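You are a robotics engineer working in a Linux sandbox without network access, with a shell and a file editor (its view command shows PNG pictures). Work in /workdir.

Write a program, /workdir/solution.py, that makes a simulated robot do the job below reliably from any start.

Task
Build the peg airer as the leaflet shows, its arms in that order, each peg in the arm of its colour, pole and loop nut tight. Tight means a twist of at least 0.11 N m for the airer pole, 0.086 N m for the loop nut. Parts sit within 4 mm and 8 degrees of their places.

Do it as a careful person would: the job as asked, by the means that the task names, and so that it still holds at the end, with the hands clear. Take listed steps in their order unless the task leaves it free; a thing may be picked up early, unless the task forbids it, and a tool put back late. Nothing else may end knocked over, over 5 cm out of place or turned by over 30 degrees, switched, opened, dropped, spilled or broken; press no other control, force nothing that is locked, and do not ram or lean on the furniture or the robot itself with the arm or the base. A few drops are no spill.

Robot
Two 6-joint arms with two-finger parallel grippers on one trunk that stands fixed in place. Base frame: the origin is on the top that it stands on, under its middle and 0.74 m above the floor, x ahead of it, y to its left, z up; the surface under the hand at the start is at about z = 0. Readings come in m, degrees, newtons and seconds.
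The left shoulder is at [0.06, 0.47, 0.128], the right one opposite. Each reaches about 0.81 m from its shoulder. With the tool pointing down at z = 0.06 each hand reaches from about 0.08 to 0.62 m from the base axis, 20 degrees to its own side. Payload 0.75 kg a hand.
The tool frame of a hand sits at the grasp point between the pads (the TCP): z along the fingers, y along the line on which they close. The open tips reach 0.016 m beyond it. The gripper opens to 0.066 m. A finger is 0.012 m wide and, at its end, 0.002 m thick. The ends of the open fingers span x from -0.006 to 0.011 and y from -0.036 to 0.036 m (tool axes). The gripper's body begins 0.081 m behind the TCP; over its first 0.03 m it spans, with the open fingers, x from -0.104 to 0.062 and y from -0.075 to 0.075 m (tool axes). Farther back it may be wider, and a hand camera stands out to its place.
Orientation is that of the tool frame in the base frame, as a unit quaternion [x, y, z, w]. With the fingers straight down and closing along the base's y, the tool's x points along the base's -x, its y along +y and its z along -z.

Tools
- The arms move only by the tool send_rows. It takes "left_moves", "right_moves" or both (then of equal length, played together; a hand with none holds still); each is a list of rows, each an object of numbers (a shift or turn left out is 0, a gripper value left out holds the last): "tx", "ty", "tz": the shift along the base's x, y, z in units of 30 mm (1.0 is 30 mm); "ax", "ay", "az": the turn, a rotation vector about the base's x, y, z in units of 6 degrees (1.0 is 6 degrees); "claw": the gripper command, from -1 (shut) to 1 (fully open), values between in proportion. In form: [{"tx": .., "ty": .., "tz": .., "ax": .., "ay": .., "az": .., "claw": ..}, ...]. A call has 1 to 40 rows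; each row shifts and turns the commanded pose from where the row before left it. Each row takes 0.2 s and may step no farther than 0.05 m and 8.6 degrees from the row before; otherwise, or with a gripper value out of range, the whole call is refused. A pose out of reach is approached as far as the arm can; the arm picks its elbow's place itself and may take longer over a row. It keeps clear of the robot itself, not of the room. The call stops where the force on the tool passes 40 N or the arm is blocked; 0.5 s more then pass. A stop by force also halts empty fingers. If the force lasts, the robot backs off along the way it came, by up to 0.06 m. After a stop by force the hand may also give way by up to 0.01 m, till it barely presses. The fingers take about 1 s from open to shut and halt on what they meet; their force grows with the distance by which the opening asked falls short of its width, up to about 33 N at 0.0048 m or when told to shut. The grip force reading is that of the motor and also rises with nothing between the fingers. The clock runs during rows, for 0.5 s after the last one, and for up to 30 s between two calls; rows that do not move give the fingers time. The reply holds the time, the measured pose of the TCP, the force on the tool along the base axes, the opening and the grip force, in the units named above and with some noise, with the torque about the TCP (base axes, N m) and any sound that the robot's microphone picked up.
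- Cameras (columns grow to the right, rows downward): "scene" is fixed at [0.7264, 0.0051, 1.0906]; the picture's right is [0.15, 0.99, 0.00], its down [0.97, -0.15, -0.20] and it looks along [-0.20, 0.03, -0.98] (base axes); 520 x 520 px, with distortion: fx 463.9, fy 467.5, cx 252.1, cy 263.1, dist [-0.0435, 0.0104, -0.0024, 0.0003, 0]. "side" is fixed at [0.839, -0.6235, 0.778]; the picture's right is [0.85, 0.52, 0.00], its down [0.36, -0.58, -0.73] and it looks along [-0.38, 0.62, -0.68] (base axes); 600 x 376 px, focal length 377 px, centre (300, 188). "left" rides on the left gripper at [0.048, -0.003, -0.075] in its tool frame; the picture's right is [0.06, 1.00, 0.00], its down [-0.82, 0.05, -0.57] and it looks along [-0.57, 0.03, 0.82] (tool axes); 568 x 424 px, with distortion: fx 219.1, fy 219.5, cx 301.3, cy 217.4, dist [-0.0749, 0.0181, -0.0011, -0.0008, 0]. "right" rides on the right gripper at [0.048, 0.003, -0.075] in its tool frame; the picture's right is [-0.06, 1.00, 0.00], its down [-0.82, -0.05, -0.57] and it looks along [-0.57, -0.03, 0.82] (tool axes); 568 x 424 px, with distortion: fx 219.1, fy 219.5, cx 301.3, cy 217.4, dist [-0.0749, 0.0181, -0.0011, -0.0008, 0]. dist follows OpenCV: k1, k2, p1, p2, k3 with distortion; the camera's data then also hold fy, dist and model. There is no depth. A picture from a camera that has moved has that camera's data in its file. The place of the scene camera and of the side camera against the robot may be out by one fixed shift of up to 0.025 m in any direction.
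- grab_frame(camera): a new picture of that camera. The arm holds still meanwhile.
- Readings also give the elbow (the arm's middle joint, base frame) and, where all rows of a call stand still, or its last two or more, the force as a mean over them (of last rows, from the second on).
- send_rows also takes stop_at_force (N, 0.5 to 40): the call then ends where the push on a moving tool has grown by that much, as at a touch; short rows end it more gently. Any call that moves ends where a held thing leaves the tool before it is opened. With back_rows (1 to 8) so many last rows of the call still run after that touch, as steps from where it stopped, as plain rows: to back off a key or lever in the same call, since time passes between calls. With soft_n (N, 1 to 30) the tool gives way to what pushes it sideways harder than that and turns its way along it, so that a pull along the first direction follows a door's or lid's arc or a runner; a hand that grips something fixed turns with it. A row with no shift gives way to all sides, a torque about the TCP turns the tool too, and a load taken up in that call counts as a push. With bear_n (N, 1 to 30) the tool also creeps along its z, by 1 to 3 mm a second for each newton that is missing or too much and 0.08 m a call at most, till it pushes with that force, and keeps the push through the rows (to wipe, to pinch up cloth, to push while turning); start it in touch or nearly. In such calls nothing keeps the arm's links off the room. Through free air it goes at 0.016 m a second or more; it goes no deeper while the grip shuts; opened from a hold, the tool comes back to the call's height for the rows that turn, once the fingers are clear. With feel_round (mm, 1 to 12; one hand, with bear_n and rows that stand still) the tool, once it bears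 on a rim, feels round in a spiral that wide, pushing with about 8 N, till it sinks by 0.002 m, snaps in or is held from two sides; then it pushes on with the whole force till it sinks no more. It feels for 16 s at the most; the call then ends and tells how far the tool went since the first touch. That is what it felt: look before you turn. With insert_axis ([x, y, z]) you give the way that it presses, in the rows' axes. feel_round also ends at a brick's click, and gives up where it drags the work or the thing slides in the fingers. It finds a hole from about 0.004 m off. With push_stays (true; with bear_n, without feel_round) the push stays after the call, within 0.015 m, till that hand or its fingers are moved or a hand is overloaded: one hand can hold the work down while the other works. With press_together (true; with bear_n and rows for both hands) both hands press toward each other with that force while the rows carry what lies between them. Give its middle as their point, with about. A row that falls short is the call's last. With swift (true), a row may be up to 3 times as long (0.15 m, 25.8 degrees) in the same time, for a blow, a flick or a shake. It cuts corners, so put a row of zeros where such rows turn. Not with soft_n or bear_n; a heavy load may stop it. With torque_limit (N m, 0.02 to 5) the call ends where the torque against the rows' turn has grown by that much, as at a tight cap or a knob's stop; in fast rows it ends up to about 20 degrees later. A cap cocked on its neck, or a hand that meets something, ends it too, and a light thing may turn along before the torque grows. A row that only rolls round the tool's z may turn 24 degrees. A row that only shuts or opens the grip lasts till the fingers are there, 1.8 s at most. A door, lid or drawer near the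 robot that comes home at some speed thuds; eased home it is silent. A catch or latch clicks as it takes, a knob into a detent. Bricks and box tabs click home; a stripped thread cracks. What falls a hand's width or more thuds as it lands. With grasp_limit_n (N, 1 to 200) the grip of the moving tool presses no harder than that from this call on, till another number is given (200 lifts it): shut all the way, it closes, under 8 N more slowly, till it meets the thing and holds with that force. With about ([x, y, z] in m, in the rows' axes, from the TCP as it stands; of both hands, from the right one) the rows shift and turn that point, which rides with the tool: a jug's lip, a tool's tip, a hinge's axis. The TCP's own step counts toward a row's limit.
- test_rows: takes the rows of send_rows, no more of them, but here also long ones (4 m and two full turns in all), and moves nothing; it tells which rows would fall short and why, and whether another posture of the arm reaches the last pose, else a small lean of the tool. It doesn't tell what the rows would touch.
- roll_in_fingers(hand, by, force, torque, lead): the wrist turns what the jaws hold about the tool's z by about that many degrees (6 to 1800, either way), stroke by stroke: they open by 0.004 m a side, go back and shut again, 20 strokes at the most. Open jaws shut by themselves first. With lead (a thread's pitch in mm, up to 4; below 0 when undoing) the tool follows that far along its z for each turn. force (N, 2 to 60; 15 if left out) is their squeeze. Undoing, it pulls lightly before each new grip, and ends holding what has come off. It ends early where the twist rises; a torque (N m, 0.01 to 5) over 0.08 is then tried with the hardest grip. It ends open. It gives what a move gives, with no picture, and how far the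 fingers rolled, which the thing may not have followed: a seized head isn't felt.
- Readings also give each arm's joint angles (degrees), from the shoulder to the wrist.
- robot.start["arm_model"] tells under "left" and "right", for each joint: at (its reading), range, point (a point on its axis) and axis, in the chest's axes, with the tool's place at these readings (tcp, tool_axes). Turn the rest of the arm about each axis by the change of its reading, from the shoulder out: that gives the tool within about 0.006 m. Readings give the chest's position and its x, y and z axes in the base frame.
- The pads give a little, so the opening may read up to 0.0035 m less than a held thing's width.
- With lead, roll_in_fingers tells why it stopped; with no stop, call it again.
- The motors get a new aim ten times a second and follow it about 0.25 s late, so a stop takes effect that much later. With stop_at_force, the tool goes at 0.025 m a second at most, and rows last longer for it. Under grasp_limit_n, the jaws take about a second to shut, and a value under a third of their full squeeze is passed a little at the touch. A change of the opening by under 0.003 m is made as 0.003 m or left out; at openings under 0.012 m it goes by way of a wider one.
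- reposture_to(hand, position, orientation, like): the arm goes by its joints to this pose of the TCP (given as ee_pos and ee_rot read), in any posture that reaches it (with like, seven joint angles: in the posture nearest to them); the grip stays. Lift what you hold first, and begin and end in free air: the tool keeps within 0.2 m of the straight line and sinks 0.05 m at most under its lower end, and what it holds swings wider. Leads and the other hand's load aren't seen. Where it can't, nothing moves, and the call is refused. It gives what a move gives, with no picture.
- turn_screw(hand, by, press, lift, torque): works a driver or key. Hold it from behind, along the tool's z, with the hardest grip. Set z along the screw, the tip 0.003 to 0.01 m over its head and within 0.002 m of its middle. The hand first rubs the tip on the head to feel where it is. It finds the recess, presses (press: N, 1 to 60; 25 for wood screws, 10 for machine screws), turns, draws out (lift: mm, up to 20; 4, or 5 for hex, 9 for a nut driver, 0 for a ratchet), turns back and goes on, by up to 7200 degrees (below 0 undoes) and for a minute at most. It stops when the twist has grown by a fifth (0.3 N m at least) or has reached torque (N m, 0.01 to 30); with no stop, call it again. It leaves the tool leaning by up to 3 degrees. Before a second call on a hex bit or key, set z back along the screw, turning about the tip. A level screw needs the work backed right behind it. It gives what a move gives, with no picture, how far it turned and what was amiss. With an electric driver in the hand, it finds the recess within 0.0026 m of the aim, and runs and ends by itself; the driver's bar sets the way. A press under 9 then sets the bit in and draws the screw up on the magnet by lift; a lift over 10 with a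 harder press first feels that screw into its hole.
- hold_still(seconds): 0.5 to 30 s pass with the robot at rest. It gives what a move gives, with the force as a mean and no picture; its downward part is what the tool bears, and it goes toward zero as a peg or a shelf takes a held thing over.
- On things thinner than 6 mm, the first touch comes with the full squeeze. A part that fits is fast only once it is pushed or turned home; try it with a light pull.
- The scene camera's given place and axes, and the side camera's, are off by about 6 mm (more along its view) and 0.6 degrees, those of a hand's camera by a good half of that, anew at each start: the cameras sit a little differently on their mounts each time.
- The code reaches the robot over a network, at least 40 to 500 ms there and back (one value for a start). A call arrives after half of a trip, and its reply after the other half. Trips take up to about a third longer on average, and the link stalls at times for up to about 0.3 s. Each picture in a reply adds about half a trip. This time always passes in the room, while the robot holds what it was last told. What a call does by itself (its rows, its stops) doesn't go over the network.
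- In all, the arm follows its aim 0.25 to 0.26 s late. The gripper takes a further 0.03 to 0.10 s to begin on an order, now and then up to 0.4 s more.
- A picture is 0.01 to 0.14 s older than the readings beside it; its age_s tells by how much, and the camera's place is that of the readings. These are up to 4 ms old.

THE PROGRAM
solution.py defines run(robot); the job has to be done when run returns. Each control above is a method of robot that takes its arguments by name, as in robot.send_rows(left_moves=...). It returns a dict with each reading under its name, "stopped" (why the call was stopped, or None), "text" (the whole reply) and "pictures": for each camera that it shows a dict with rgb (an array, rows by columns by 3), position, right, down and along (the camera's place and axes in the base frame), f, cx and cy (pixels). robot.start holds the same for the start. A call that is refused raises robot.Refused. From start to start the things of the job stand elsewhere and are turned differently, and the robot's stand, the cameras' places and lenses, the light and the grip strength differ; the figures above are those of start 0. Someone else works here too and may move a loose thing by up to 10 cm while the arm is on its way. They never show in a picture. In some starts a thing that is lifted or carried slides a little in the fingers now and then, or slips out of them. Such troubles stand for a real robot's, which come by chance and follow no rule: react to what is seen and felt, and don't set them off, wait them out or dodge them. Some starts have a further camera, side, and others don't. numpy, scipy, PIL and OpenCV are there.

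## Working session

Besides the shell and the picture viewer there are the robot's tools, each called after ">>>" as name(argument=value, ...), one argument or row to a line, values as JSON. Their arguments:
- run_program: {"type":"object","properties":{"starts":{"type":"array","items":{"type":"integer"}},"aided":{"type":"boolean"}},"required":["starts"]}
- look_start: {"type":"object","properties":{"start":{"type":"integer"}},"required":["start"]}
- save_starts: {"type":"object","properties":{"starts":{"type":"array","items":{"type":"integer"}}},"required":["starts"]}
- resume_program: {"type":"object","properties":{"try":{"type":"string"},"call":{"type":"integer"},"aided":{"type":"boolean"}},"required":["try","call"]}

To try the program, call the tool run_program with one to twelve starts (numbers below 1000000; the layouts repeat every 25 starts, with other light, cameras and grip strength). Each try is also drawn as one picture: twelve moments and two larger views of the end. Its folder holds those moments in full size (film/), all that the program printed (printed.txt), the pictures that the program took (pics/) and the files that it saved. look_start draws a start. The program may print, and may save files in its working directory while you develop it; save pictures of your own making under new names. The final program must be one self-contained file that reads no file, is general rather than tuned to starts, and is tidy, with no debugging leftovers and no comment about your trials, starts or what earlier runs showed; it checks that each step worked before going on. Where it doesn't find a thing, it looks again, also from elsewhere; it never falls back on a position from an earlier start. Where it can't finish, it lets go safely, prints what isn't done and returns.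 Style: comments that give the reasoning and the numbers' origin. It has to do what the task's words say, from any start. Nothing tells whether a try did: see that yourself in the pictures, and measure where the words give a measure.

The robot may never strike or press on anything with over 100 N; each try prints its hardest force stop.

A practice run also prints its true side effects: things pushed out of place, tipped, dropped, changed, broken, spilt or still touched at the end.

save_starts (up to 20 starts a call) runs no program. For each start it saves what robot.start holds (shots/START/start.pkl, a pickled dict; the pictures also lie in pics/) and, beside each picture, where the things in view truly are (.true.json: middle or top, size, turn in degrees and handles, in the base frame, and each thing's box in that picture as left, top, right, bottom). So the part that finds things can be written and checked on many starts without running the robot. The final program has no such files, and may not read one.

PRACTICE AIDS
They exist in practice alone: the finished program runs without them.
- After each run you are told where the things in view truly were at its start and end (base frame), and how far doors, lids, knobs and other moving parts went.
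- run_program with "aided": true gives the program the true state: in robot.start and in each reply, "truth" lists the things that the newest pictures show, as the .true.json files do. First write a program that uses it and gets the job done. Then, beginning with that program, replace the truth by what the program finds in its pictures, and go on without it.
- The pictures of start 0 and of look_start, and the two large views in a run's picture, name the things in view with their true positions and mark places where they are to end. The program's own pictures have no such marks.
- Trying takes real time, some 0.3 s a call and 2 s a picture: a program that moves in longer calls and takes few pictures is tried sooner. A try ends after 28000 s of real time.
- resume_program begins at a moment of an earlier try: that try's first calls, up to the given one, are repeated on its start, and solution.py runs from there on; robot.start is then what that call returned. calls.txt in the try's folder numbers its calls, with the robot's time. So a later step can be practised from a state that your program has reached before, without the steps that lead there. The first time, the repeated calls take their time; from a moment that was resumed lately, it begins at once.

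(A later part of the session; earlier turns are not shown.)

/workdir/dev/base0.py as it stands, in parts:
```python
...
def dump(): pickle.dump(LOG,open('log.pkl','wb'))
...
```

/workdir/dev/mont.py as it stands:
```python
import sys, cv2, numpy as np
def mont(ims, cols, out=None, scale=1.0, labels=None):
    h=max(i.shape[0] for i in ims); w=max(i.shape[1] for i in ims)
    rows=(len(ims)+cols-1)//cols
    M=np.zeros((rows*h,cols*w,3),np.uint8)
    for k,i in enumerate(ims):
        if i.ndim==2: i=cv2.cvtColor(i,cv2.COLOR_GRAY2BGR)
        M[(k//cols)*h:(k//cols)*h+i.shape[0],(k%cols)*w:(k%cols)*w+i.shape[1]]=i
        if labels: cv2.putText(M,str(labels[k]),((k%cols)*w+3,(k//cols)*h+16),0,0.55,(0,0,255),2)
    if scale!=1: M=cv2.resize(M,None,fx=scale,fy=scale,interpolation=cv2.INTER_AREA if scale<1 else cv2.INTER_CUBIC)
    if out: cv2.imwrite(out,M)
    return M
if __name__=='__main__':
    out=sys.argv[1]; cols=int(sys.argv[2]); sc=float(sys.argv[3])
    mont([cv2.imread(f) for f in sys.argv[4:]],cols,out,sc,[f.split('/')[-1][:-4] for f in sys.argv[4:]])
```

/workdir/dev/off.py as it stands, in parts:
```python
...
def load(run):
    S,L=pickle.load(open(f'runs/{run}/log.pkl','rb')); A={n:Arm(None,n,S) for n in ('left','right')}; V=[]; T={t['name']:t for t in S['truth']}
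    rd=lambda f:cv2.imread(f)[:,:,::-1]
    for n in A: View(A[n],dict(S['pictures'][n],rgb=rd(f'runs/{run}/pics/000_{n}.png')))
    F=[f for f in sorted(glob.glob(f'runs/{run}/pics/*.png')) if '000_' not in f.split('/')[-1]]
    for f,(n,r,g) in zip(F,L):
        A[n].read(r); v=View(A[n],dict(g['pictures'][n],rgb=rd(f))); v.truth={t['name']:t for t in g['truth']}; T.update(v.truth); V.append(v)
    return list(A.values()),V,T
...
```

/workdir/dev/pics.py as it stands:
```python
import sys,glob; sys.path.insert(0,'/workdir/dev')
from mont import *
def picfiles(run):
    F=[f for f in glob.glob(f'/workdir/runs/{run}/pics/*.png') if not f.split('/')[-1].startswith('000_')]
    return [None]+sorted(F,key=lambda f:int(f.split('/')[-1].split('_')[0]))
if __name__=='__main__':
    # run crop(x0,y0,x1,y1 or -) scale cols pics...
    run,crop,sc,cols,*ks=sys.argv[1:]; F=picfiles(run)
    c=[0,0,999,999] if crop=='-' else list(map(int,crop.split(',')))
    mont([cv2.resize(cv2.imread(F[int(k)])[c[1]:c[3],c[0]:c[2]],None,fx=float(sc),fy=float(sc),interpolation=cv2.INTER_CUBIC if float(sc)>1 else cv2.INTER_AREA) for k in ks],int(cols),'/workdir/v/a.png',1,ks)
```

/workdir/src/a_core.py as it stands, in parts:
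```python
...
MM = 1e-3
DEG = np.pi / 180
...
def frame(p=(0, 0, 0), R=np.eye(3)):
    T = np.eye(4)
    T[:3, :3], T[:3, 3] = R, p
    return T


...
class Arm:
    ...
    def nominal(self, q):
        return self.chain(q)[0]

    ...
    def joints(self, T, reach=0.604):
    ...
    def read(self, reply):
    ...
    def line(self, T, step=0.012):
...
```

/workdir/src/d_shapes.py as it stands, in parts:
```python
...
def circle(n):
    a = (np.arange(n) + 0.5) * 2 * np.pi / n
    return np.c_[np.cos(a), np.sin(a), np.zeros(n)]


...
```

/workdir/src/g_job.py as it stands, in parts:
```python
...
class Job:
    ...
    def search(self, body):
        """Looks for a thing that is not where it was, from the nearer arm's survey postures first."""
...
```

>>> run_program(
  starts=[107,110,118,104],
  aided=true,
)

```text
start 107: the program ran to its end; ended at 1401 s after 845 calls; force stops 0; side effects: airer peg1 is still touched; picture: runs/031_start107/film.png
truly, at the start (base frame, m): airer foot middle [0.493, -0.019, 0.016], turned 97.0 degrees; airer hub middle [0.507, 0.251, 0.023], turned 92.0 degrees; red airer arm middle [0.58, -0.33, 0.022], turned 75.0 degrees; red swivel peg middle [0.43, 0.501, 0.038], turned -171.0 degrees; yellow airer arm middle [0.45, -0.295, 0.022], turned 75.0 degrees; yellow swivel peg middle [0.376, 0.287, 0.038], turned 93.0 degrees; green airer arm middle [0.537, -0.318, 0.022], turned 75.0 degrees; green swivel peg middle [0.415, 0.308, 0.048], turned -74.0 degrees; blue airer arm middle [0.406, -0.284, 0.022], turned 75.0 degrees; blue swivel peg middle [0.377, 0.48, 0.038], turned -25.0 degrees; pink airer arm middle [0.493, -0.307, 0.022], turned 75.0 degrees; pink swivel peg middle [0.499,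 0.468, 0.038], turned 110.0 degrees; clamp disc middle [0.59, 0.254, 0.01], turned 92.0 degrees; airer pole middle [0.499, 0.381, 0.08], turned 92.0 degrees; loop nut middle [0.584, 0.374, 0.029], turned 92.0 degrees; airer leaflet middle [0.166, -0.053, 0.133], turned 88.0 degrees
truly, at the end (base frame, m): airer foot middle [0.385, 0.049, 0.017], turned 99.0 degrees; airer hub middle [0.385, 0.048, 0.129], turned -4.0 degrees; red airer arm middle [0.298, 0.025, 0.131], turned -166.0 degrees; red swivel peg middle [0.238, 0.011, 0.122], turned 179.0 degrees; yellow airer arm middle [0.38, -0.043, 0.129], turned -93.0 degrees; yellow swivel peg middle [0.377, -0.103, 0.126], turned 44.0 degrees; green airer arm middle [0.537, -0.318, 0.022], turned 75.0 degrees; green swivel peg middle [0.415, 0.308, 0.048], turned -74.0 degrees; blue airer arm middle [0.406, -0.284, 0.022], turned 75.0 degrees; blue swivel peg middle [0.377, 0.48, 0.038], turned -25.0 degrees; pink airer arm middle [0.493, -0.307, 0.022], turned 75.0 degrees; pink swivel peg middle [0.499, 0.468, 0.038], turned 110.0 degrees; clamp disc middle [0.385, 0.047, 0.154], turned 105.0 degrees; airer pole middle [0.385, 0.048, 0.096], turned 46.0 degrees; loop nut middle [0.385, 0.047, 0.185], turned -9.0 degrees; airer leaflet middle [0.166, -0.053, 0.133], turned 88.0 degrees
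*{self.name + '_moves': rows[i:i + 40]}))
              ~~~~~~~~~~~~~~~~~~~~^^^^^^^^^^^^^^^^^^^^^^^^^^^^^^^^^^^^^^^^^^
  File "solution.py", line 1412, in f
    if ST['clock']>LIMIT: raise RuntimeError('time limit')
                          ^^^^^^^^^^^^^^^^^^^^^^^^^^^^^^^^
RuntimeError: time limit

['TROUBLE the slate foot left the fingers', 'TROUBLE the slate foot left the fingers', 'TROUBLE the slate foot left the fingers']

start 110: the program ran to its end; ended at 1402 s after 930 calls; force stops 5, the hardest at 40 N; side effects: airer peg1 is still touched; airer arm1 is still touched; picture: runs/031_start110/film.png
truly, at the start (base frame, m): airer foot middle [0.48, 0.041, 0.016], turned 60.0 degrees; airer hub middle [0.52, 0.255, 0.023], turned 93.0 degrees; red airer arm middle [0.585, -0.32, 0.022], turned 80.0 degrees; red swivel peg middle [0.435, 0.443, 0.038], turned 151.0 degrees; yellow airer arm middle [0.453, -0.296, 0.022], turned 80.0 degrees; yellow swivel peg middle [0.65, 0.109, 0.038], turned -103.0 degrees; green airer arm middle [0.541, -0.312, 0.022], turned 80.0 degrees; green swivel peg middle [0.31, 0.427, 0.038], turned 104.0 degrees; blue airer arm middle [0.408, -0.288, 0.022], turned 80.0 degrees; blue swivel peg middle [0.349, 0.311, 0.038], turned -12.0 degrees; pink airer arm middle [0.497, -0.304, 0.022], turned 80.0 degrees; pink swivel peg middle [0.595, 0.2, 0.017], turned -140.0 degrees; clamp disc middle [0.602, 0.26, 0.01], turned 93.0 degrees; airer pole middle [0.509, 0.385, 0.08], turned 93.0 degrees; loop nut middle [0.595, 0.38, 0.029], turned 93.0 degrees; airer leaflet middle [0.176, 0.007, 0.133], turned 90.0 degrees
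truly, at the end (base frame, m): airer foot middle [0.376, 0.02, 0.016], turned 76.0 degrees; airer hub middle [0.376, 0.019, 0.129], turned 134.0 degrees; red airer arm middle [0.287, 0.006, 0.131], turned -172.0 degrees; red swivel peg middle [0.23, -0.001, 0.123], turned 65.0 degrees; yellow airer arm middle [0.359, -0.07, 0.129], turned -101.0 degrees; yellow swivel peg middle [0.379, -0.114, 0.122], turned -130.0 degrees; green airer arm middle [0.541, -0.312, 0.022], turned 80.0 degrees; green swivel peg middle [0.31, 0.427, 0.038], turned 104.0 degrees; blue airer arm middle [0.408, -0.288, 0.022], turned 80.0 degrees; blue swivel peg middle [0.349, 0.311, 0.038], turned -12.0 degrees; pink airer arm middle [0.497, -0.304, 0.022], turned 80.0 degrees; pink swivel peg middle [0.595, 0.2, 0.017], turned -140.0 degrees; clamp disc middle [0.376, 0.018, 0.154], turned 115.0 degrees; airer pole middle [0.376, 0.019, 0.096], turned 10.0 degrees; loop nut middle [0.376, 0.018, 0.185], turned 14.0 degrees; airer leaflet middle [0.175, 0.007, 0.133], turned 90.0 degrees
*{self.name + '_moves': rows[i:i + 40]}))
              ~~~~~~~~~~~~~~~~~~~~^^^^^^^^^^^^^^^^^^^^^^^^^^^^^^^^^^^^^^^^^^
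  File "solution.py", line 1412, in f
    if ST['clock']>LIMIT: raise RuntimeError('time limit')
                          ^^^^^^^^^^^^^^^^^^^^^^^^^^^^^^^^
RuntimeError: time limit

['TROUBLE the slate foot left the fingers', 'TROUBLE the left arm was stopped', 'TROUBLE the left arm was stopped', 'TROUBLE the left arm was stopped']

start 118: the program ran to its end; ended at 997 s after 712 calls; force stops 0; side effects: none; picture: runs/031_start118/film.png
truly, at the start (base frame, m): airer foot middle [0.445, 0.028, 0.016], turned 104.0 degrees; airer hub middle [0.512, 0.248, 0.023], turned 94.0 degrees; red airer arm middle [0.583, -0.302, 0.022], turned 103.0 degrees; red swivel peg middle [0.327, 0.371, 0.038], turned -64.0 degrees; yellow airer arm middle [0.451, -0.332, 0.022], turned 103.0 degrees; yellow swivel peg middle [0.372, 0.238, 0.038], turned -116.0 degrees; green airer arm middle [0.539, -0.312, 0.022], turned 103.0 degrees; green swivel peg middle [0.658, 0.401, 0.038], turned 170.0 degrees; blue airer arm middle [0.407, -0.343, 0.022], turned 103.0 degrees; blue swivel peg middle [0.537, 0.482, 0.038], turned -116.0 degrees; pink airer arm middle [0.495, -0.322, 0.022], turned 103.0 degrees; pink swivel peg middle [0.628, 0.447, 0.038], turned 51.0 degrees; clamp disc middle [0.594, 0.254, 0.01], turned 94.0 degrees; airer pole middle [0.5, 0.378, 0.08], turned 94.0 degrees; loop nut middle [0.586, 0.374, 0.029], turned 94.0 degrees; airer leaflet middle [0.161, -0.027, 0.133], turned 91.0 degrees
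truly, at the end (base frame, m): airer foot middle [0.375, 0.034, 0.016], turned 120.0 degrees; airer hub middle [0.374, 0.035, 0.129], turned 11.0 degrees; red airer arm middle [0.295, -0.009, 0.131], turned -151.0 degrees; red swivel peg middle [0.329, -0.042, 0.009], turned 18.0 degrees; yellow airer arm middle [0.391, -0.054, 0.131], turned -80.0 degrees; yellow swivel peg middle [0.368, -0.068, 0.01], turned -42.0 degrees; green airer arm middle [0.539, -0.312, 0.022], turned 103.0 degrees; green swivel peg middle [0.658, 0.401, 0.038], turned 170.0 degrees; blue airer arm middle [0.407, -0.343, 0.022], turned 103.0 degrees; blue swivel peg middle [0.537, 0.482, 0.038], turned -116.0 degrees; pink airer arm middle [0.495, -0.322, 0.022], turned 103.0 degrees; pink swivel peg middle [0.628, 0.447, 0.038], turned 51.0 degrees; clamp disc middle [0.374, 0.035, 0.154], turned 117.0 degrees; airer pole middle [0.375, 0.034, 0.096], turned 36.0 degrees; loop nut middle [0.375, 0.034, 0.185], turned -136.0 degrees; airer leaflet middle [0.161, -0.027, 0.133], turned 91.0 degrees
[]

start 104: the program ran to its end; ended at 1210 s after 755 calls; force stops 0; side effects: none; picture: runs/031_start104/film.png
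truly, at the start (base frame, m): airer foot middle [0.444, -0.008, 0.016], turned 110.0 degrees; airer hub middle [0.498, 0.26, 0.023], turned 90.0 degrees; red airer arm middle [0.606, -0.344, 0.022], turned 102.0 degrees; red swivel peg middle [0.477, 0.163, 0.038], turned 125.0 degrees; yellow airer arm middle [0.474, -0.373, 0.022], turned 102.0 degrees; yellow swivel peg middle [0.67, 0.169, 0.038], turned -108.0 degrees; green airer arm middle [0.562, -0.354, 0.022], turned 102.0 degrees; green swivel peg middle [0.354, 0.374, 0.038], turned -65.0 degrees; blue airer arm middle [0.43, -0.383, 0.022], turned 102.0 degrees; blue swivel peg middle [0.665, 0.097, 0.038], turned -144.0 degrees; pink airer arm middle [0.518, -0.363, 0.022], turned 102.0 degrees; pink swivel peg middle [0.36, 0.277, 0.038], turned 159.0 degrees; clamp disc middle [0.58, 0.26, 0.01], turned 90.0 degrees; airer pole middle [0.495, 0.39, 0.08], turned 90.0 degrees; loop nut middle [0.58, 0.38, 0.029], turned 90.0 degrees; airer leaflet middle [0.183, 0.018, 0.133], turned 90.0 degrees
truly, at the end (base frame, m): airer foot middle [0.391, 0.065, 0.016], turned 105.0 degrees; airer hub middle [0.391, 0.065, 0.129], turned 124.0 degrees; red airer arm middle [0.301, 0.069, 0.131], turned 178.0 degrees; red swivel peg middle [0.402, -0.092, 0.01], turned 153.0 degrees; yellow airer arm middle [0.358, -0.019, 0.13], turned -112.0 degrees; yellow swivel peg middle [0.445, -0.07, 0.009], turned 87.0 degrees; green airer arm middle [0.562, -0.354, 0.022], turned 102.0 degrees; green swivel peg middle [0.354, 0.374, 0.038], turned -65.0 degrees; blue airer arm middle [0.43, -0.383, 0.022], turned 102.0 degrees; blue swivel peg middle [0.665, 0.097, 0.038], turned -144.0 degrees; pink airer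 arm middle [0.518, -0.363, 0.022], turned 102.0 degrees; pink swivel peg middle [0.36, 0.277, 0.038], turned 159.0 degrees; clamp disc middle [0.391, 0.065, 0.154], turned -60.0 degrees; airer pole middle [0.391, 0.065, 0.096], turned 53.0 degrees; loop nut middle [0.391, 0.065, 0.185], turned -157.0 degrees; airer leaflet middle [0.183, 0.018, 0.133], turned 90.0 degrees
[]
```

```bash
cd /workdir; grep -E "stalled|push|released" runs/031_start107/log.txt | cut -d' ' -f3- | sed 's/hub.*foot/foot/; s/0\.\([0-9]\{3\}\)/\1/g' | cut -c1-220 | head -36
```

```text
p77 stalled peg [236, 0.02, 134] 3 bar 131 [114, 148] 1 -169.0 foot [386, 048, 016] 0 True F [2.7, -4.1, -0.6]
p78 push 0.49 [ 0.16 -0.3 0.06] [-0.14 0.4 -0.01 0.29 0.09 -0. ] peg [236, 019, 134] 3 bar 131 [114, 148] 1 -169.0 foot [386, 048, 016] 0 True F [-1.52, 4.22, -3.72]
p79 push 0.49 [ 0.36 -0.65 0.05] [-0.16 0.73 0.09 0.3 0.15 -0.21] peg [236, 019, 134] 3 bar 131 [114, 148] 1 -169.0 foot [386, 048, 016] 0 True F [3.53, -7.5, 3.54]
p80 push 0.49 [ 0.35 -0.65 -0.04] [-0.16 0.97 0.3 0.3 0.07 -0.22] peg [236, 019, 134] 3 bar 131 [114, 148] 1 -169.0 foot [386, 048, 016] 0 True F [1.08, -2.63, 2.32]
p81 push 0.49 [ 0.29 -0.37 -0.59] [-0.1 1.2 0.4 0.1 -0. -0. ] peg [236, 019, 133] 3 bar 131 [114, 148] 1 -170.0 foot [386, 048, 016] 0 True F [0.62, 1.34, 1.1]
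p82 push 0.49 [ 0.2 0.2 -3.1] [-0.1 1.5 0. 0.1 0.3 -0. ] peg [236, 0.02, 131] 3 bar 0.13 [113, 148] 1 -169.0 foot [386, 048, 016] 0 True F [3.35, -7.45, 6.36]
p83 push 0.49 [ 0.6 0.5 -3.9] [-0.1 1.8 0. -0. 0.3 0. ] peg [236, 0.02, 0.13] 4 bar 0.13 [113, 148] 1 -169.0 foot [386, 048, 016] 0 True F [-0.27, 3.61, 2.4]
p84 push 0.49 [ 0.5 1.6 -5.6] [-0.2 2.1 -0. -0.1 -0. -0. ] peg [236, 021, 128] 4 bar 0.13 [111, 148] 2 -170.0 foot [386, 048, 016] 0 True F [-2.77, 12.57, 0.11]
p85 push 0.49 [ 0.9 1.6 -9.6] [-0.3 2.2 -0.5 -0.2 0.2 -0.1] peg [236, 021, 124] 4 bar 129 [111, 148] 2 -170.0 foot [386, 048, 016] 0 True F [-2.68, 13.28, 2.36]
p86 push 0.49 [ 0.7 0.6 -12.7] [-0.4 2.1 -0.3 -0.1 0. -0.2] peg [236, 021, 122] 5 bar 129 [111, 148] 2 -169.0 foot [386, 048, 016] 0 True F [-3.63, 17.05, 0.09]
p87 push 0.49 [ 0.6 -0. -14.8] [-0.4 2.3 -0.3 -0. 0.1 -0.3] peg [236, 0.02, 119] 5 bar 129 [111, 148] 2 -169.0 foot [386, 048, 016] 0 True F [-3.32, 17.18, 0.74]
p88 push 0.49 [ 0.7 -0.8 -15.6] [-0.4 2.1 0.5 -0.1 -0.4 -0.2] peg [236, 019, 119] 5 bar 129 [0.11, 148] 2 -169.0 foot [386, 048, 016] 0 True F [-3.88, 17.91, 2.74]
p89 push 0.49 [ 1.1 -2.3 -15.7] [-0.4 2.3 0.9 -0.1 -0.2 -0.3] peg [237, 018, 118] 5 bar 129 [0.11, 148] 2 -168.0 foot [386, 048, 016] 0 True F [3.42, -1.5, 12.98]
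p90 push 0.49 [ -1.8 -2.9 -18.4] [-0.1 2.2 1.2 -0. -0.2 -0.2] peg [234, 017, 116] 5 bar 128 [107, 149] 4 -168.0 foot [385, 048, 018] 1 True F [5.63, -11.61, 17.73]
p91 released peg [238, 014, 121] 5 bar 0.13 [113, 148] 1 -166.0 foot [385, 049, 016] 0 True F [-8.14, 21.55, -11.26]
p95 stalled peg [375, -0.1, 0.13] 5 bar 0.13 [113, 148] 1 -93.0 foot [385, 049, 016] 0 True F [11.2, -22.1, 6.6]
p96 push 0.65 [-0.37 -0.03 -0.16] [-0. 0.68 -0.36 0.11 0.31 -0.19] peg [375, -0.1, 0.13] 4 bar 0.13 [112, 148] 1 -93.0 foot [385, 049, 016] 0 True F [6.69, -10.4, 3.67]
p97 push 0.65 [-0.58 -0.13 -0.25] [ 0.1 1.2 -0.4 -0.1 0.3 -0.1] peg [375, -0.1, 0.13] 4 bar 0.13 [112, 148] 1 -93.0 foot [385, 049, 016] 0 True F [2.27, -2.08, 2.53]
p98 push 0.65 [-1.1 -0.2 0.2] [ 0.2 1.8 -0.4 -0.2 0.2 0. ] peg [375, -0.1, 0.13] 4 bar 0.13 [113, 148] 1 -94.0 foot [385, 049, 016] 0 True F [-5.48, 12.99, -2.52]
p99 push 0.65 [-0.73 -0.22 -0.25] [ 0.2 2.2 -0.2 -0.2 -0. 0.1] peg [375, -101, 0.13] 5 bar 0.13 [112, 148] 2 -93.0 foot [385, 049, 016] 0 True F [-10.37, 22.73, -2.15]
p100 push 0.65 [-0. -0.6 -1. ] [ 0.1 2.5 -0. 0.3 0. -0.2] peg [376, -101, 129] 5 bar 0.13 [111, 148] 2 -93.0 foot [385, 049, 016] 0 True F [-9.84, 20.86, 0.75]
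p101 push 0.65 [ 0.3 -1. -1.9] [ 0.2 2.7 0.5 0.1 -0.2 -0.1] peg [376, -101, 128] 5 bar 129 [0.11, 148] 2 -93.0 foot [385, 049, 016] 0 True F [-8.83, 20.36, 2.76]
p102 push 0.65 [ 0.9 -1.8 -2.8] [ 0.2 2.9 0.9 0.2 -0.1 -0.1] peg [376, -102, 127] 5 bar 129 [0.11, 148] 3 -93.0 foot [385, 049, 016] 0 True F [-5.63, 13.45, 6.79]
```

```bash
cd /workdir && python3 - <<'E'
import re
for s in (107,110,118,104):
    out=''
    for l in open(f'runs/031_start{s}/log.txt'):
        m=re.search(r'(p\d+) (stalled|push|released)(.*?) peg \[(.*?)\] (\d+) bar (\S+) \[(.*?)\] (\d+) (\S+) hub .* foot \[(.*?)\] (\d+) (\w+)',l)
        if m:
            z=float(m[4].split(',')[2])*1000; d=re.findall(r'\[(.*?)\]',m[3])
            if m[2]=='stalled': out+=f'\n{s} {m[1]} '
            out+=f"{'REL ' if m[2]=='released' else ''}{d[1].split()[1]+','+d[1].split()[2]+':' if d else ''}{z:.0f}/{m[5]} b{float(m[6])*1000:.0f}{' F'+m[11] if m[11]!='0' else ''} | "
    print(out)
E
```

```text
107 p77 134/3 b131 | 0.4,-0.01:134/3 b131 | 0.73,0.09:134/3 b131 | 0.97,0.3:134/3 b131 | 1.2,0.4:133/3 b131 | 1.5,0.:131/3 b130 | 1.8,0.:130/4 b130 | 2.1,-0.:128/4 b130 | 2.2,-0.5:124/4 b129 | 2.1,-0.3:122/5 b129 | 2.3,-0.3:119/5 b129 | 2.1,0.5:119/5 b129 | 2.3,0.9:118/5 b129 | 2.2,1.2:116/5 b128 F1 | REL 121/5 b130 | 
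107 p95 130/5 b130 | 0.68,-0.36:130/4 b130 | 1.2,-0.4:130/4 b130 | 1.8,-0.4:130/4 b130 | 2.2,-0.2:130/5 b130 | 2.5,-0.:129/5 b130 | 2.7,0.5:128/5 b129 | 2.9,0.9:127/5 b129 | 

110 p70 136/4 b131 | 0.35,0.01:136/4 b131 | 0.49,0.42:136/4 b131 | 0.69,0.56:135/4 b131 | 1.,0.7:135/4 b131 | 1.3,0.6:134/4 b131 | 1.6,0.5:133/4 b131 | 1.8,0.5:131/5 b130 | 2.,0.5:129/5 b130 | 2.2,0.6:128/5 b130 | 2.5,0.6:128/5 b129 | 2.2,1.4:126/5 b129 | 2.3,1.5:124/5 b129 F1 | 2.5,1.3:121/6 b128 F1 | 2.3,1.5:118/6 b128 F1 | REL 122/6 b130 | 
110 p89 131/1 b131 | 0.49,-0.01:131/1 b131 | 0.9,-0.01:130/1 b130 | 1.2,0.1:129/1 b130 | 1.5,0.3:128/1 b129 | 1.7,0.7:128/1 b129 | 1.9,0.8:126/1 b129 | 2.2,0.9:123/1 b129 | 2.5,0.8:122/1 b129 | 2.8,1.:121/2 b128 F1 | 3.1,1.1:120/2 b128 F1 | 3.4,1.4:120/2 b128 F1 | 3.7,1.7:119/2 b128 F1 | 3.9,2.:119/2 b127 F2 | 
110 p105 134/24 b131 | 0.51,-0.:134/24 b131 | 0.83,0.06:133/24 b131 | 1.1,-0.4:128/24 b131 | 1.4,-0.5:125/24 b130 | 1.8,-0.4:124/24 b130 | 2.2,-0.3:124/24 b130 | 2.3,0.2:123/24 b129 | 

118 p66 136/4 b131 | 0.37,0.05:136/4 b131 | 0.52,0.26:135/4 b131 | 0.8,0.02:133/4 b131 | 1.2,0.:133/4 b131 | 1.6,-0.1:133/4 b131 | 1.9,-0.1:132/4 b131 | 1.7,-0.2:127/5 b131 | 1.7,0.:124/5 b131 | 1.6,0.3:122/6 b131 | 1.3,0.5:117/6 b131 | REL 9/83 b131 | 
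118 p81 135/4 b131 | 0.5,-0.03:135/4 b131 | 0.76,0.35:135/4 b131 | 1.,0.2:131/4 b131 | 1.2,0.1:127/5 b131 | 0.86,0.09:116/6 b131 | REL 10/83 b131 | 

104 p65 138/3 b131 | 0.37,0.07:138/3 b131 | 0.24,0.26:135/3 b131 | 0.36,0.5:133/3 b131 | 0.39,0.31:130/3 b131 | 0.67,0.23:129/3 b131 | 0.59,0.4:126/4 b131 | 0.57,0.56:123/4 b131 | 0.52,0.57:120/5 b131 | 0.53,0.59:117/5 b131 | REL 10/84 b131 | 
104 p79 132/4 b131 | 0.51,-0.03:132/4 b131 | 0.94,-0.17:131/4 b131 | 0.97,-0.1:125/4 b131 | 1.1,-0.5:119/5 b131 | 0.91,-0.46:112/5 b131 | REL 9/82 b130 | 
```

```bash
cd /workdir && for d in runs/02[3-6]_* runs/03*; do echo "$d $(stat -c %y $d/solution.py | cut -c12-19) $(stat -c %z $d/film.png | cut -c12-19) $(stat -c %z $d/calls.txt | cut -c12-19) $(stat -c %y $d | cut -c12-19) $(tail -1 $d/calls.txt | cut -c1-16)"; done; for s in 107 110 118 104; do echo; echo $s; grep -E "mount|TROUBLE|SEARCH|drag|via|stalled|spot" runs/031_start$s/log.txt | awk '{printf "%s %s %s %s %s; ",$1,$4,$5,$6,$7}'; done
```

```text
runs/023_start0 07:26:13 07:28:52 07:28:52 07:28:52 319 437.0 s send
runs/024_start0 07:29:14 07:41:05 07:41:05 07:41:05 617 882.1 s grab
runs/025_start0 07:41:35 08:06:00 08:06:00 08:06:00 931 1275.5 s sen
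runs/026_start0 08:06:46 08:26:14 08:26:14 08:26:14 1082 1468.2 s gr
runs/030_start0 09:35:40 10:39:56 10:39:56 10:39:56 1232 1805.9 s se
runs/030_start117 09:35:42 10:38:12 10:38:12 10:38:12 1102 1803.8 s se
runs/030_start118 09:35:41 10:38:14 10:38:14 10:38:15 1203 1805.0 s se
runs/031_start104 10:48:04 11:27:24 11:27:24 11:27:24 755 1209.6 s gra
runs/031_start107 10:48:04 11:36:51 11:36:51 11:36:51 845 1401.2 s sen
runs/031_start110 10:48:04 11:38:46 11:38:46 11:38:47 930 1401.7 s sen
runs/031_start118 10:48:04 11:23:14 11:23:14 11:23:14 712 997.0 s grab

107
119 spot [378. 47. 0.]; 119 drag [-109.2 70.7 0.; 178 TROUBLE the slate foot; 183 drag [-55.5 33.4 0.; 189 SEARCH slate foot |; 207 drag [-83.6 48.5 0.; 240 TROUBLE the slate foot; 245 drag [-34.7 14.9 -0.; 252 SEARCH slate foot |; 270 drag [-59. 25.6 0.; 294 TROUBLE the slate foot; 299 drag [-8.3 1.9 -0.; 304 SEARCH slate foot |; 323 drag [-34.6 8. 0.; 358 drag [0.7 2.4 0.; 358 mount white pole ; 513 mount white hub ; 609 mount red arm ; 718 mount yellow arm ; 1257 stalled peg [0.236, 0.02,; 1384 stalled peg [0.375, -0.1,; 
110
113 spot [387. 53. 0.]; 113 drag [-92.4 7. 0.; 178 TROUBLE the slate foot; 182 drag [-7.2 1.7 -0.; 187 SEARCH slate foot |; 206 drag [-33.3 -5. 0.; 239 drag [1.3 1.8 0.; 239 mount white pole ; 402 mount white hub ; 491 mount red arm ; 602 mount yellow arm ; 681 SEARCH slate disc |; 1205 stalled peg [0.237, 0.021,; 1301 stalled peg [0.37, -0.103,; 1328 TROUBLE the left arm; 1335 TROUBLE the left arm; 1338 TROUBLE the left arm; 1340 TROUBLE the left arm; 1343 TROUBLE the left arm; 1386 stalled peg [0.376, -0.112,; 
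118
103 spot [369. 41. 0.]; 103 drag [-71.9 7.4 0.; 163 drag [-4.5 2. 0.; 185 drag [-0.8 -1.2 0.; 185 mount white pole ; 307 mount white hub ; 372 mount red arm ; 460 mount yellow arm ; 536 SEARCH slate disc |; 904 stalled peg [0.226, 0.012,; 982 stalled peg [0.355, -0.111,; 
104
115 spot [393. 59. 0.]; 115 via red peg [0.41; 210 drag [-48.9 67.2 0.; 235 drag [-3.2 2.9 0.; 258 drag [-1.1 -0.6 0.; 258 mount white pole ; 402 mount white hub ; 491 mount red arm ; 607 mount yellow arm ; 1083 stalled peg [0.244, 0.04,; 1190 stalled peg [0.373, -0.084,; 
```

```bash
cd /workdir && cat dev/tr.py; cat > dev/replay.py <<'E'
exec(open('/workdir/dev/off.py').read())
from pics import picfiles
def trace(run):
    "per call: dict(n,name,q,aim,T(nominal),rows,reply)"
    f,R=pickle.load(open(f'runs/{run}/rec.pkl','rb'))[:2]
    A={n:Arm(None,n,f) for n in ('left','right')}; C={n:a.nominal(a.q) for n,a in A.items()}; out=[None]
    for n,k,r in R:
        name=k.get('hand') or k.get('camera') or ('left' if 'left_moves' in k else 'right'); a=A[name]; rows=k.get(name+'_moves',[])
        if n=='reposture_to': C[name]=frame(k['position'],Rotation.from_quat(k['orientation']).as_matrix())
        for w in rows:
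            g=lambda *s:np.array([w.get(x,0) for x in s]); C[name]=frame(C[name][:3,3]+g('tx','ty','tz')*.03,Rotation.from_rotvec(g('ax','ay','az')*6*DEG).as_matrix()@C[name][:3,:3])
        if n!='grab_frame': a.read(r)
        out.append(dict(n=n,name=name,q=a.q,aim=a.joints(C[name],.6058),T=a.nominal(a.q),rows=rows,r=r,w=a.width))
    return out
def show(O,i,j):
    for k in range(i,j+1):
        o=O[k]
        if o['n']=='grab_frame': print(k,'pic'); continue
        print(k,f"{o['r']['clock']:.1f}",len(o['rows']),((o['T']-O[j]['T'])[:3,3]/MM).round(1),'dq',(o['q']-O[j]['q']).round(2)[:5],'aim-q',None if o['aim'] is None else (o['aim']-o['q']).round(2)[:5],round(o['w']/MM,1))
    print('q',O[j]['q'].round())
E
cat > /tmp/a.py <<'E'
exec(open('/workdir/dev/replay.py').read())
O=trace('030_start0'); show(O,888,903); show(O,909,923)
O=trace('030_start118'); show(O,611,625)
E
python3 /tmp/a.py
```

```text
import json,glob
def truth(i):
    T={}
    for f in glob.glob(f'/workdir/shots/{i}/pics/*.true.json'):
        for t in json.load(open(f))['things']: T[t['name']]=t
    return T
888 1377.3 1 [ 2.5 -1.6 87.2] dq [  0.34 -13.49 -10.34 -32.31   8.72] aim-q [ 0.15 -0.97 -0.22  0.49 -0.35] 42.0
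889 1380.0 10 [ 1.7 -1.3 -5.6] dq [-0.05  1.73 -0.49  0.4  -0.05] aim-q [ 0.13  0.14 -0.22  0.09 -0.19] 42.0
890 1381.1 2 [ 1.1 -1.1 -6.5] dq [-0.    1.74 -0.37  0.39 -0.18] aim-q [ 0.29 -0.19 -0.05  0.17 -0.2 ] 42.0
891 1382.1 2 [ 2.  -0.6  2.4] dq [ 0.33 -0.21 -0.37 -0.3  -0.39] aim-q [-0.04 -0.85 -0.05  0.87  0.01] 42.0
892 1383.2 2 [ 0.5  0.  -7.7] dq [ 0.13  1.88 -0.18  0.8  -0.17] aim-q [ 0.16  0.2  -0.24 -0.23 -0.21] 42.0
893 1384.3 2 [ 0.7 -0.9  0.3] dq [ 0.02  0.06 -0.18 -0.2  -0.17] aim-q [ 0.26 -0.76 -0.24  0.77 -0.21] 42.0
894 1385.3 2 [-0.6 -0.4 -7.4] dq [-0.18  1.7  -0.17  0.    0.11] aim-q [ 0.47  0.47 -0.25  0.57 -0.49] 42.0
895 1386.4 2 [ 0.2 -1.3 -0.3] dq [-0.27  0.21 -0.13 -0.12  0.12] aim-q [ 0.56 -0.79 -0.29  0.69 -0.5 ] 42.0
896 1387.5 2 [-0.7 -0.9 -7.8] dq [-0.25  1.76 -0.15  0.1   0.04] aim-q [ 0.53  0.44 -0.28  0.47 -0.42] 42.0
897 1388.5 2 [ 0.3 -1.4 -0.9] dq [-0.11  0.24  0.01  0.51 -0.2 ] aim-q [ 0.4  -0.84 -0.44  0.06 -0.18] 42.0
898 1389.6 2 [-1.2 -0.4 -7.8] dq [-0.08  1.55 -0.03 -0.02 -0.17] aim-q [ 0.37  0.57 -0.4   0.59 -0.21] 42.0
899 1390.7 2 [-0.5  0.2 -1.1] dq [ 0.31 -0.03  0.02 -0.5  -0.49] aim-q [-0.03 -0.65 -0.45  1.07  0.11] 42.0
900 1391.8 2 [-1.4  0.4 -7.3] dq [ 0.2   1.3  -0.03 -0.5  -0.39] aim-q [ 0.08  0.72 -0.39  1.07  0.01] 42.0
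901 1392.8 2 [-1.   0.3 -1.4] dq [ 0.18 -0.01 -0.01 -0.98 -0.31] aim-q [ 0.1  -0.7  -0.41  1.55 -0.07] 42.0
902 1393.9 2 [-2.2  1.1 -8.1] dq [ 0.09  1.4  -0.03 -1.03 -0.09] aim-q [ 0.19  0.55 -0.4   1.6  -0.29] 42.0
903 1395.0 2 [0. 0. 0.] dq [0. 0. 0. 0. 0.] aim-q [ 0.28 -0.89 -0.43  0.57 -0.38] 42.0
q [ -28.  -16.  153.   83.   30. -115.]
909 1408.6 3 [ 2.2  2.  -3.6] dq [ 0.34  0.96 -1.32 -0.11  1.09] aim-q [-0.07 -2.77 -0.21 -0.49 -0.44] 24.5
910 1409.9 2 [2.1 2.1 0.1] dq [ 0.34  0.67 -1.34 -0.12  0.96] aim-q [-0.07 -2.7  -0.19 -0.48 -0.3 ] 24.5
911 1411.0 2 [1.  1.  0.1] dq [ 0.19  0.6  -1.21 -0.1   0.88] aim-q [-0.08 -2.32 -0.88 -0.36 -0.07] 24.5
912 1412.0 2 [ 0.2  0.4 -0.2] dq [ 0.09  0.66 -1.31  0.    1.  ] aim-q [-0.02 -1.98 -1.54 -0.37  0.11] 24.5
913 1413.1 2 [0.5 0.  1.3] dq [ 0.06  0.76 -1.73  0.09  1.07] aim-q [ 0.02 -1.54 -2.14 -0.38  0.45] 24.5
914 1414.2 2 [ 0.8 -0.1  5. ] dq [ 0.08  0.84 -2.45  0.1   1.27] aim-q [ 0.03 -1.35 -1.93 -0.36  0.47] 24.5
915 1415.2 2 [ 2.1 -1.7 -4.5] dq [ 0.05  1.68 -2.41 -0.02  1.09] aim-q [ 0.05  0.4  -1.97 -0.24  0.65] 24.5
916 1416.3 2 [ 2.5 -1.5  2.7] dq [ 0.    1.99 -4.28  0.5   1.91] aim-q [ 0.1  -2.47 -0.09 -0.76 -0.17] 24.5
917 1417.3 2 [ 2.8 -2.1  0. ] dq [-0.04  2.06 -3.92  0.49  1.59] aim-q [ 0.15 -0.07 -0.46 -0.76  0.15] 24.5
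918 1418.4 2 [ 2.8 -2.6 -5.9] dq [ 0.05  2.01 -2.69 -0.11  0.99] aim-q [ 0.11 -1.19  0.53 -0.36 -0.15] 24.5
919 1419.5 2 [ 2.6 -1.1 -3.7] dq [ 0.08  1.78 -2.79  0.19  1.32] aim-q [ 0.08 -3.62  0.64 -0.66 -0.48] 24.5
920 1420.6 2 [ 1.5 -0.4  2.4] dq [ 0.04  0.76 -1.81  0.19  0.71] aim-q [ 0.12 -2.81 -0.34 -0.67  0.13] 24.5
921 1421.6 2 [0.6 0.7 2.3] dq [ 0.04 -0.05 -0.31  0.18  0.11] aim-q [ 0.14 -2.32 -1.23 -0.72  0.49] 24.5
922 1422.7 2 [0.5 0.6 2.8] dq [ 0.03 -0.1  -0.3   0.18  0.09] aim-q [ 0.13 -2.06 -1.65 -0.67  0.66] 24.5
923 1423.8 2 [0. 0. 0.] dq [0. 0. 0. 0. 0.] aim-q [ 0.16  0.32 -1.95 -0.49  0.76] 24.5
q [-37.  45.  31. -29.  68.  38.]
611 939.4 4 [ 0.  -0.5  4.1] dq [-0.01  0.37 -1.44 -0.09  0.98] aim-q [ 0.03 -2.53 -0.42 -0.03 -0.32] 52.4
612 940.4 2 [ 0.  -0.5  4.1] dq [-0.01  0.37 -1.44 -0.09  0.98] aim-q [ 0.08 -2.72 -0.09 -0.03 -0.46] 52.4
613 941.5 2 [ 0.  -0.5  4.1] dq [-0.01  0.37 -1.44 -0.09  0.98] aim-q [ 0.12 -2.9   0.24 -0.03 -0.59] 52.4
614 942.5 2 [0.6 0.9 4.1] dq [ 0.13  0.03 -0.85 -0.08  0.69] aim-q [ 0.03 -2.75 -0.02 -0.04 -0.44] 52.4
615 943.6 2 [ 0.7 -0.1 -1.4] dq [ 0.09  0.05  0.2  -0.1  -0.26] aim-q [ 0.07 -0.28 -1.07 -0.01  0.51] 52.4
616 944.6 2 [0.4 1.3 1.1] dq [ 0.16 -0.17  0.08 -0.12  0.12] aim-q [ 0.01 -2.59 -0.95  0.    0.13] 52.4
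617 945.7 2 [0.4 1.3 1.1] dq [ 0.16 -0.17  0.08 -0.12  0.12] aim-q [-0.05 -2.44 -1.21  0.    0.23] 52.4
618 946.8 2 [0.6 0.8 2.4] dq [ 0.15 -0.18 -0.13 -0.13  0.11] aim-q [-0.1  -2.28 -1.26  0.01  0.34] 52.4
619 947.8 2 [0.6 0.8 2.4] dq [ 0.15 -0.18 -0.13 -0.13  0.11] aim-q [-0.15 -2.28 -1.26  0.02  0.33] 52.4
620 948.8 2 [0.1 0.2 4.7] dq [ 0.06 -0.21 -0.51 -0.1   0.29] aim-q [-0.11 -2.25 -0.87 -0.01  0.14] 52.4
621 949.8 2 [-0.3 -0.7  3.3] dq [-0.08 -0.12 -0.41  0.03  0.11] aim-q [ 0.03  0.19 -0.97 -0.13  0.32] 52.4
622 950.9 2 [-0.4 -0.7  2.1] dq [-0.09 -0.04 -0.33  0.03  0.1 ] aim-q [ 0.11 -0.09 -0.71 -0.13  0.2 ] 52.4
623 951.9 2 [-0.6 -0.5  0.1] dq [-0.08 -0.   -0.01  0.01 -0.01] aim-q [ 0.18 -0.29 -0.73 -0.12  0.19] 52.4
624 953.0 2 [-0.6 -0.5  0.1] dq [-0.08 -0.   -0.01  0.01 -0.01] aim-q [ 0.25 -0.35 -0.63 -0.12  0.16] 52.4
625 954.0 2 [0. 0. 0.] dq [0. 0. 0. 0. 0.] aim-q [ 0.24 -0.41 -0.54 -0.12  0.12] 52.4
q [-51.  37.  41.  -9.  99.  61.]
```

```bash
cd /workdir && cat dev/plot.py | head -8; cat > /tmp/a.py <<'E'
exec(open('/workdir/dev/replay.py').read())
runs=['030_start0','030_start117','030_start118','031_start107','031_start110','031_start104']
ims=[]
D={}
for run in runs:
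    O=trace(run); last={}; rows=[]
    for o in O[1:]:
        if o['n']!='send_rows' or o['aim'] is None: continue
        p=last.get(o['name']); last[o['name']]=o
        if p is None: continue
        q=o['q']; h=o['T'][:2,2]@[np.cos(q[0]*DEG),np.sin(q[0]*DEG)]
        rows.append(np.r_[o['name']=='left',q,q-p['q'],o['aim']-q,h,len(o['rows'])])
    D[run]=R=np.array(rows)
    q=R[:,1:7]; dq=R[:,7:13]; e=R[:,13:19]; h=R[:,19]
    t2=np.sin((q[:,1]+q[:,2])*DEG)+.25*h; t1=np.sin((q[:,1]+11)*DEG)*1.8+t2
    for j,x,xr,yr in ((1,t1,(0,3),(-4,2)),(2,t2,(.5,1.4),(-3,3)),(0,t1,(0,3),(-1,1))):
        im=np.full((240,300,3),255,np.uint8)
        for y in range(yr[0],yr[1]+1): cv2.line(im,(0,int((yr[1]-y)/(yr[1]-yr[0])*239)),(300,int((yr[1]-y)/(yr[1]-yr[0])*239)),(0,0,0) if y==0 else (220,220,220))
        for k in range(len(R)):
            if .08<abs(dq[k,j])<3: cv2.circle(im,(int((x[k]-xr[0])/(xr[1]-xr[0])*300),int((yr[1]-e[k,j])/(yr[1]-yr[0])*239)),1,((0,0,255) if dq[k,j]>0 else (255,0,0)) if R[k,0] else ((0,170,255) if dq[k,j]>0 else (0,180,0)),-1)
        ims.append(im)
pickle.dump(D,open('/tmp/D.pkl','wb'))
mont([ims[3*i+j] for j in range(3) for i in range(6)],6,'v/a.png')
E
python3 /tmp/a.py
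```

```text
import cv2, numpy as np
COL=[(0,0,220),(0,160,0),(220,0,0),(0,160,200),(200,0,200),(160,160,0),(0,0,0),(120,120,120)]
def plot(series,w=520,h=360,title='',dots=True,line=True,eq=False):
    im=np.full((h,w,3),255,np.uint8)
    X=np.concatenate([np.array(s[0],float) for s in series]); Y=np.concatenate([np.array(s[1],float) for s in series])
    x0,x1,y0,y1=np.nanmin(X),np.nanmax(X)+1e-9,np.nanmin(Y),np.nanmax(Y)+1e-9
    f=lambda x,y:(int(45+(x-x0)/(x1-x0)*(w-55)),int(h-22-(y-y0)/(y1-y0)*(h-42)))
    def ticks(a,b):
```

View /workdir/v/a.png

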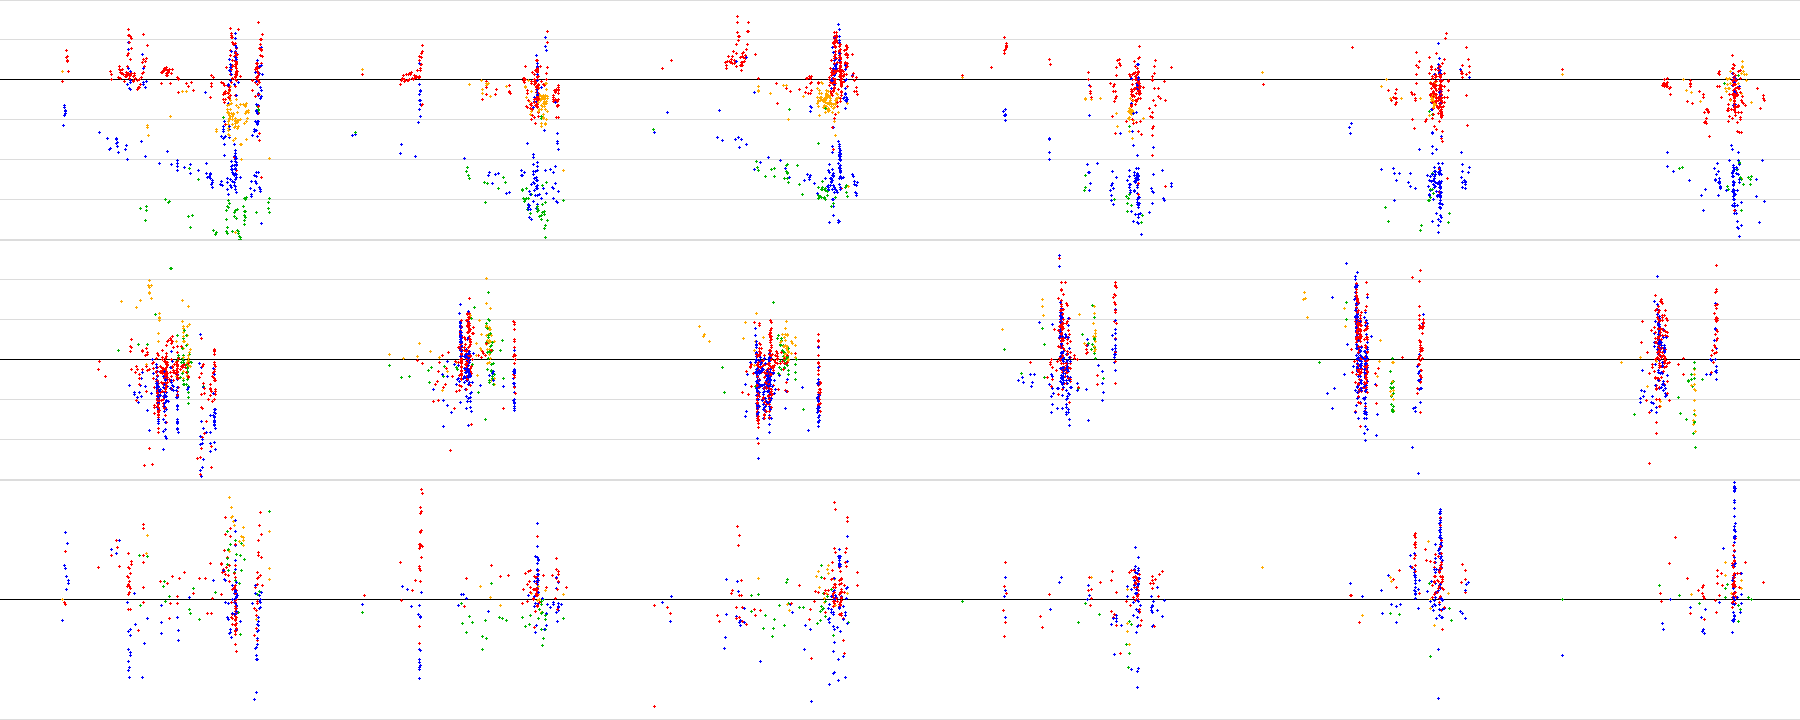

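```bash
cd /workdir && grep -B6 -A7 "hub left" runs/030_start0/log.txt | cut -c1-200; sed -n 3,22p runs/031_start107/log.txt | cut -c1-160;  sed -n 4,10p runs/031_start110/log.txt | cut -c1-160
```

```text
465 c287 p39 mount white hub
465 c287 p39 direct white hub 5.19 5 (0.008, False) 0
474 c290 p40 refit white hub 0.95 113 [ 2.7 -1.3 -0.2 0. 0. 0.2] | err [0.6, -0.8, -0.4] tilt 0/0
482 c297 p40 settle 5 [-0.5 0.42 -0.27]
484 c298 p40 grip white hub 20.5
487 c300 p40 STOP stopped in row 6 (left hand): the held thing left the tool; the commanded pose is now the measured one 
488 c301 p40 TROUBLE the white hub left the fingers
488 c301 p40 mount white hub
488 c301 p40 direct white hub 5.05 5 (0.008, False) 0
496 c304 p41 refit white hub 0.12 113 [ 1.9 1.7 0. -0. 0. 0.3] | err [-0.9, -0.7, 53.4] tilt 1/0
496 c304 p41 SEARCH white hub | err [-0.2, -0.2, -0.5] tilt 0/0
533 c315 p45 direct white hub 5.2 5 (0.008, False) 0
544 c318 p46 refit white hub 0.96 113 [ 0.13 0.11 0.02 0. 0.05 -0.13] | err [-0.1, -0.0, -0.5] tilt 0/0
560 c331 p46 settle 11 [ 0.6 0.2 -1.5]
119 c52 p24 spot [378. 47. 0.]
119 c52 p24 drag [-109.2 70.7 0. ]
119 c52 p24 plan left 4.48 24 [0.]
158 c55 p25 refit slate foot 0.92 55 [ 0.3 -0.36 -0.58 0.01 0.04 -0. ] | err [-0.2, -0.2, -0.6] tilt 0/0
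170 c63 p25 settle 6 [ 0.7 -0. -1.6]
172 c64 p25 grip slate foot 7.2
177 c66 p25 STOP stopped in row 10 (left hand): the held thing left the tool; the commanded pose is now the measured one 
178 c67 p25 TROUBLE the slate foot left the fingers
183 c70 p25 drag [-55.5 33.4 0. ]
183 c70 p25 plan left 3.95 8 [0.01]
189 c73 p26 refit slate foot 0.03 63 [ 0.71 0.36 0.02 0. -0. -0.03] | err [-28.3, 14.1, -1.3] tilt 1/0
189 c73 p26 SEARCH slate foot | err [-0.2, -0.8, 0.0] tilt 0/0
207 c82 p30 drag [-83.6 48.5 0. ]
207 c82 p30 plan left 4.25 16 [0.01]
216 c85 p31 refit slate foot 0.8 56 [ 0.1 0.71 -0.65 0.05 0.07 -0. ] | err [-0.1, -0.0, -0.6] tilt 0/0
234 c97 p31 settle 10 [-0.2 0.6 -1.9]
235 c98 p31 grip slate foot 7.2
239 c100 p31 STOP stopped in row 9 (left hand): the held thing left the tool; the commanded pose is now the measured one 
240 c101 p31 TROUBLE the slate foot left the fingers
245 c104 p31 drag [-34.7 14.9 -0. ]
113 c52 p24 drag [-92.4 7. 0. ]
113 c52 p24 plan left 4.04 8 [0.02]
152 c55 p25 refit slate foot 0.93 63 [ 1.3 -0.8 -0.7 0. 0.1 0. ] | err [1.5, -0.8, -0.7] tilt 0/0
170 c69 p25 settle 12 [-0.51 -0.45 0.17]
172 c70 p25 grip slate foot 7.3
177 c72 p25 STOP stopped in row 15 (left hand): the held thing left the tool; the commanded pose is now the measured one 
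178 c73 p25 TROUBLE the slate foot left the fingers
```

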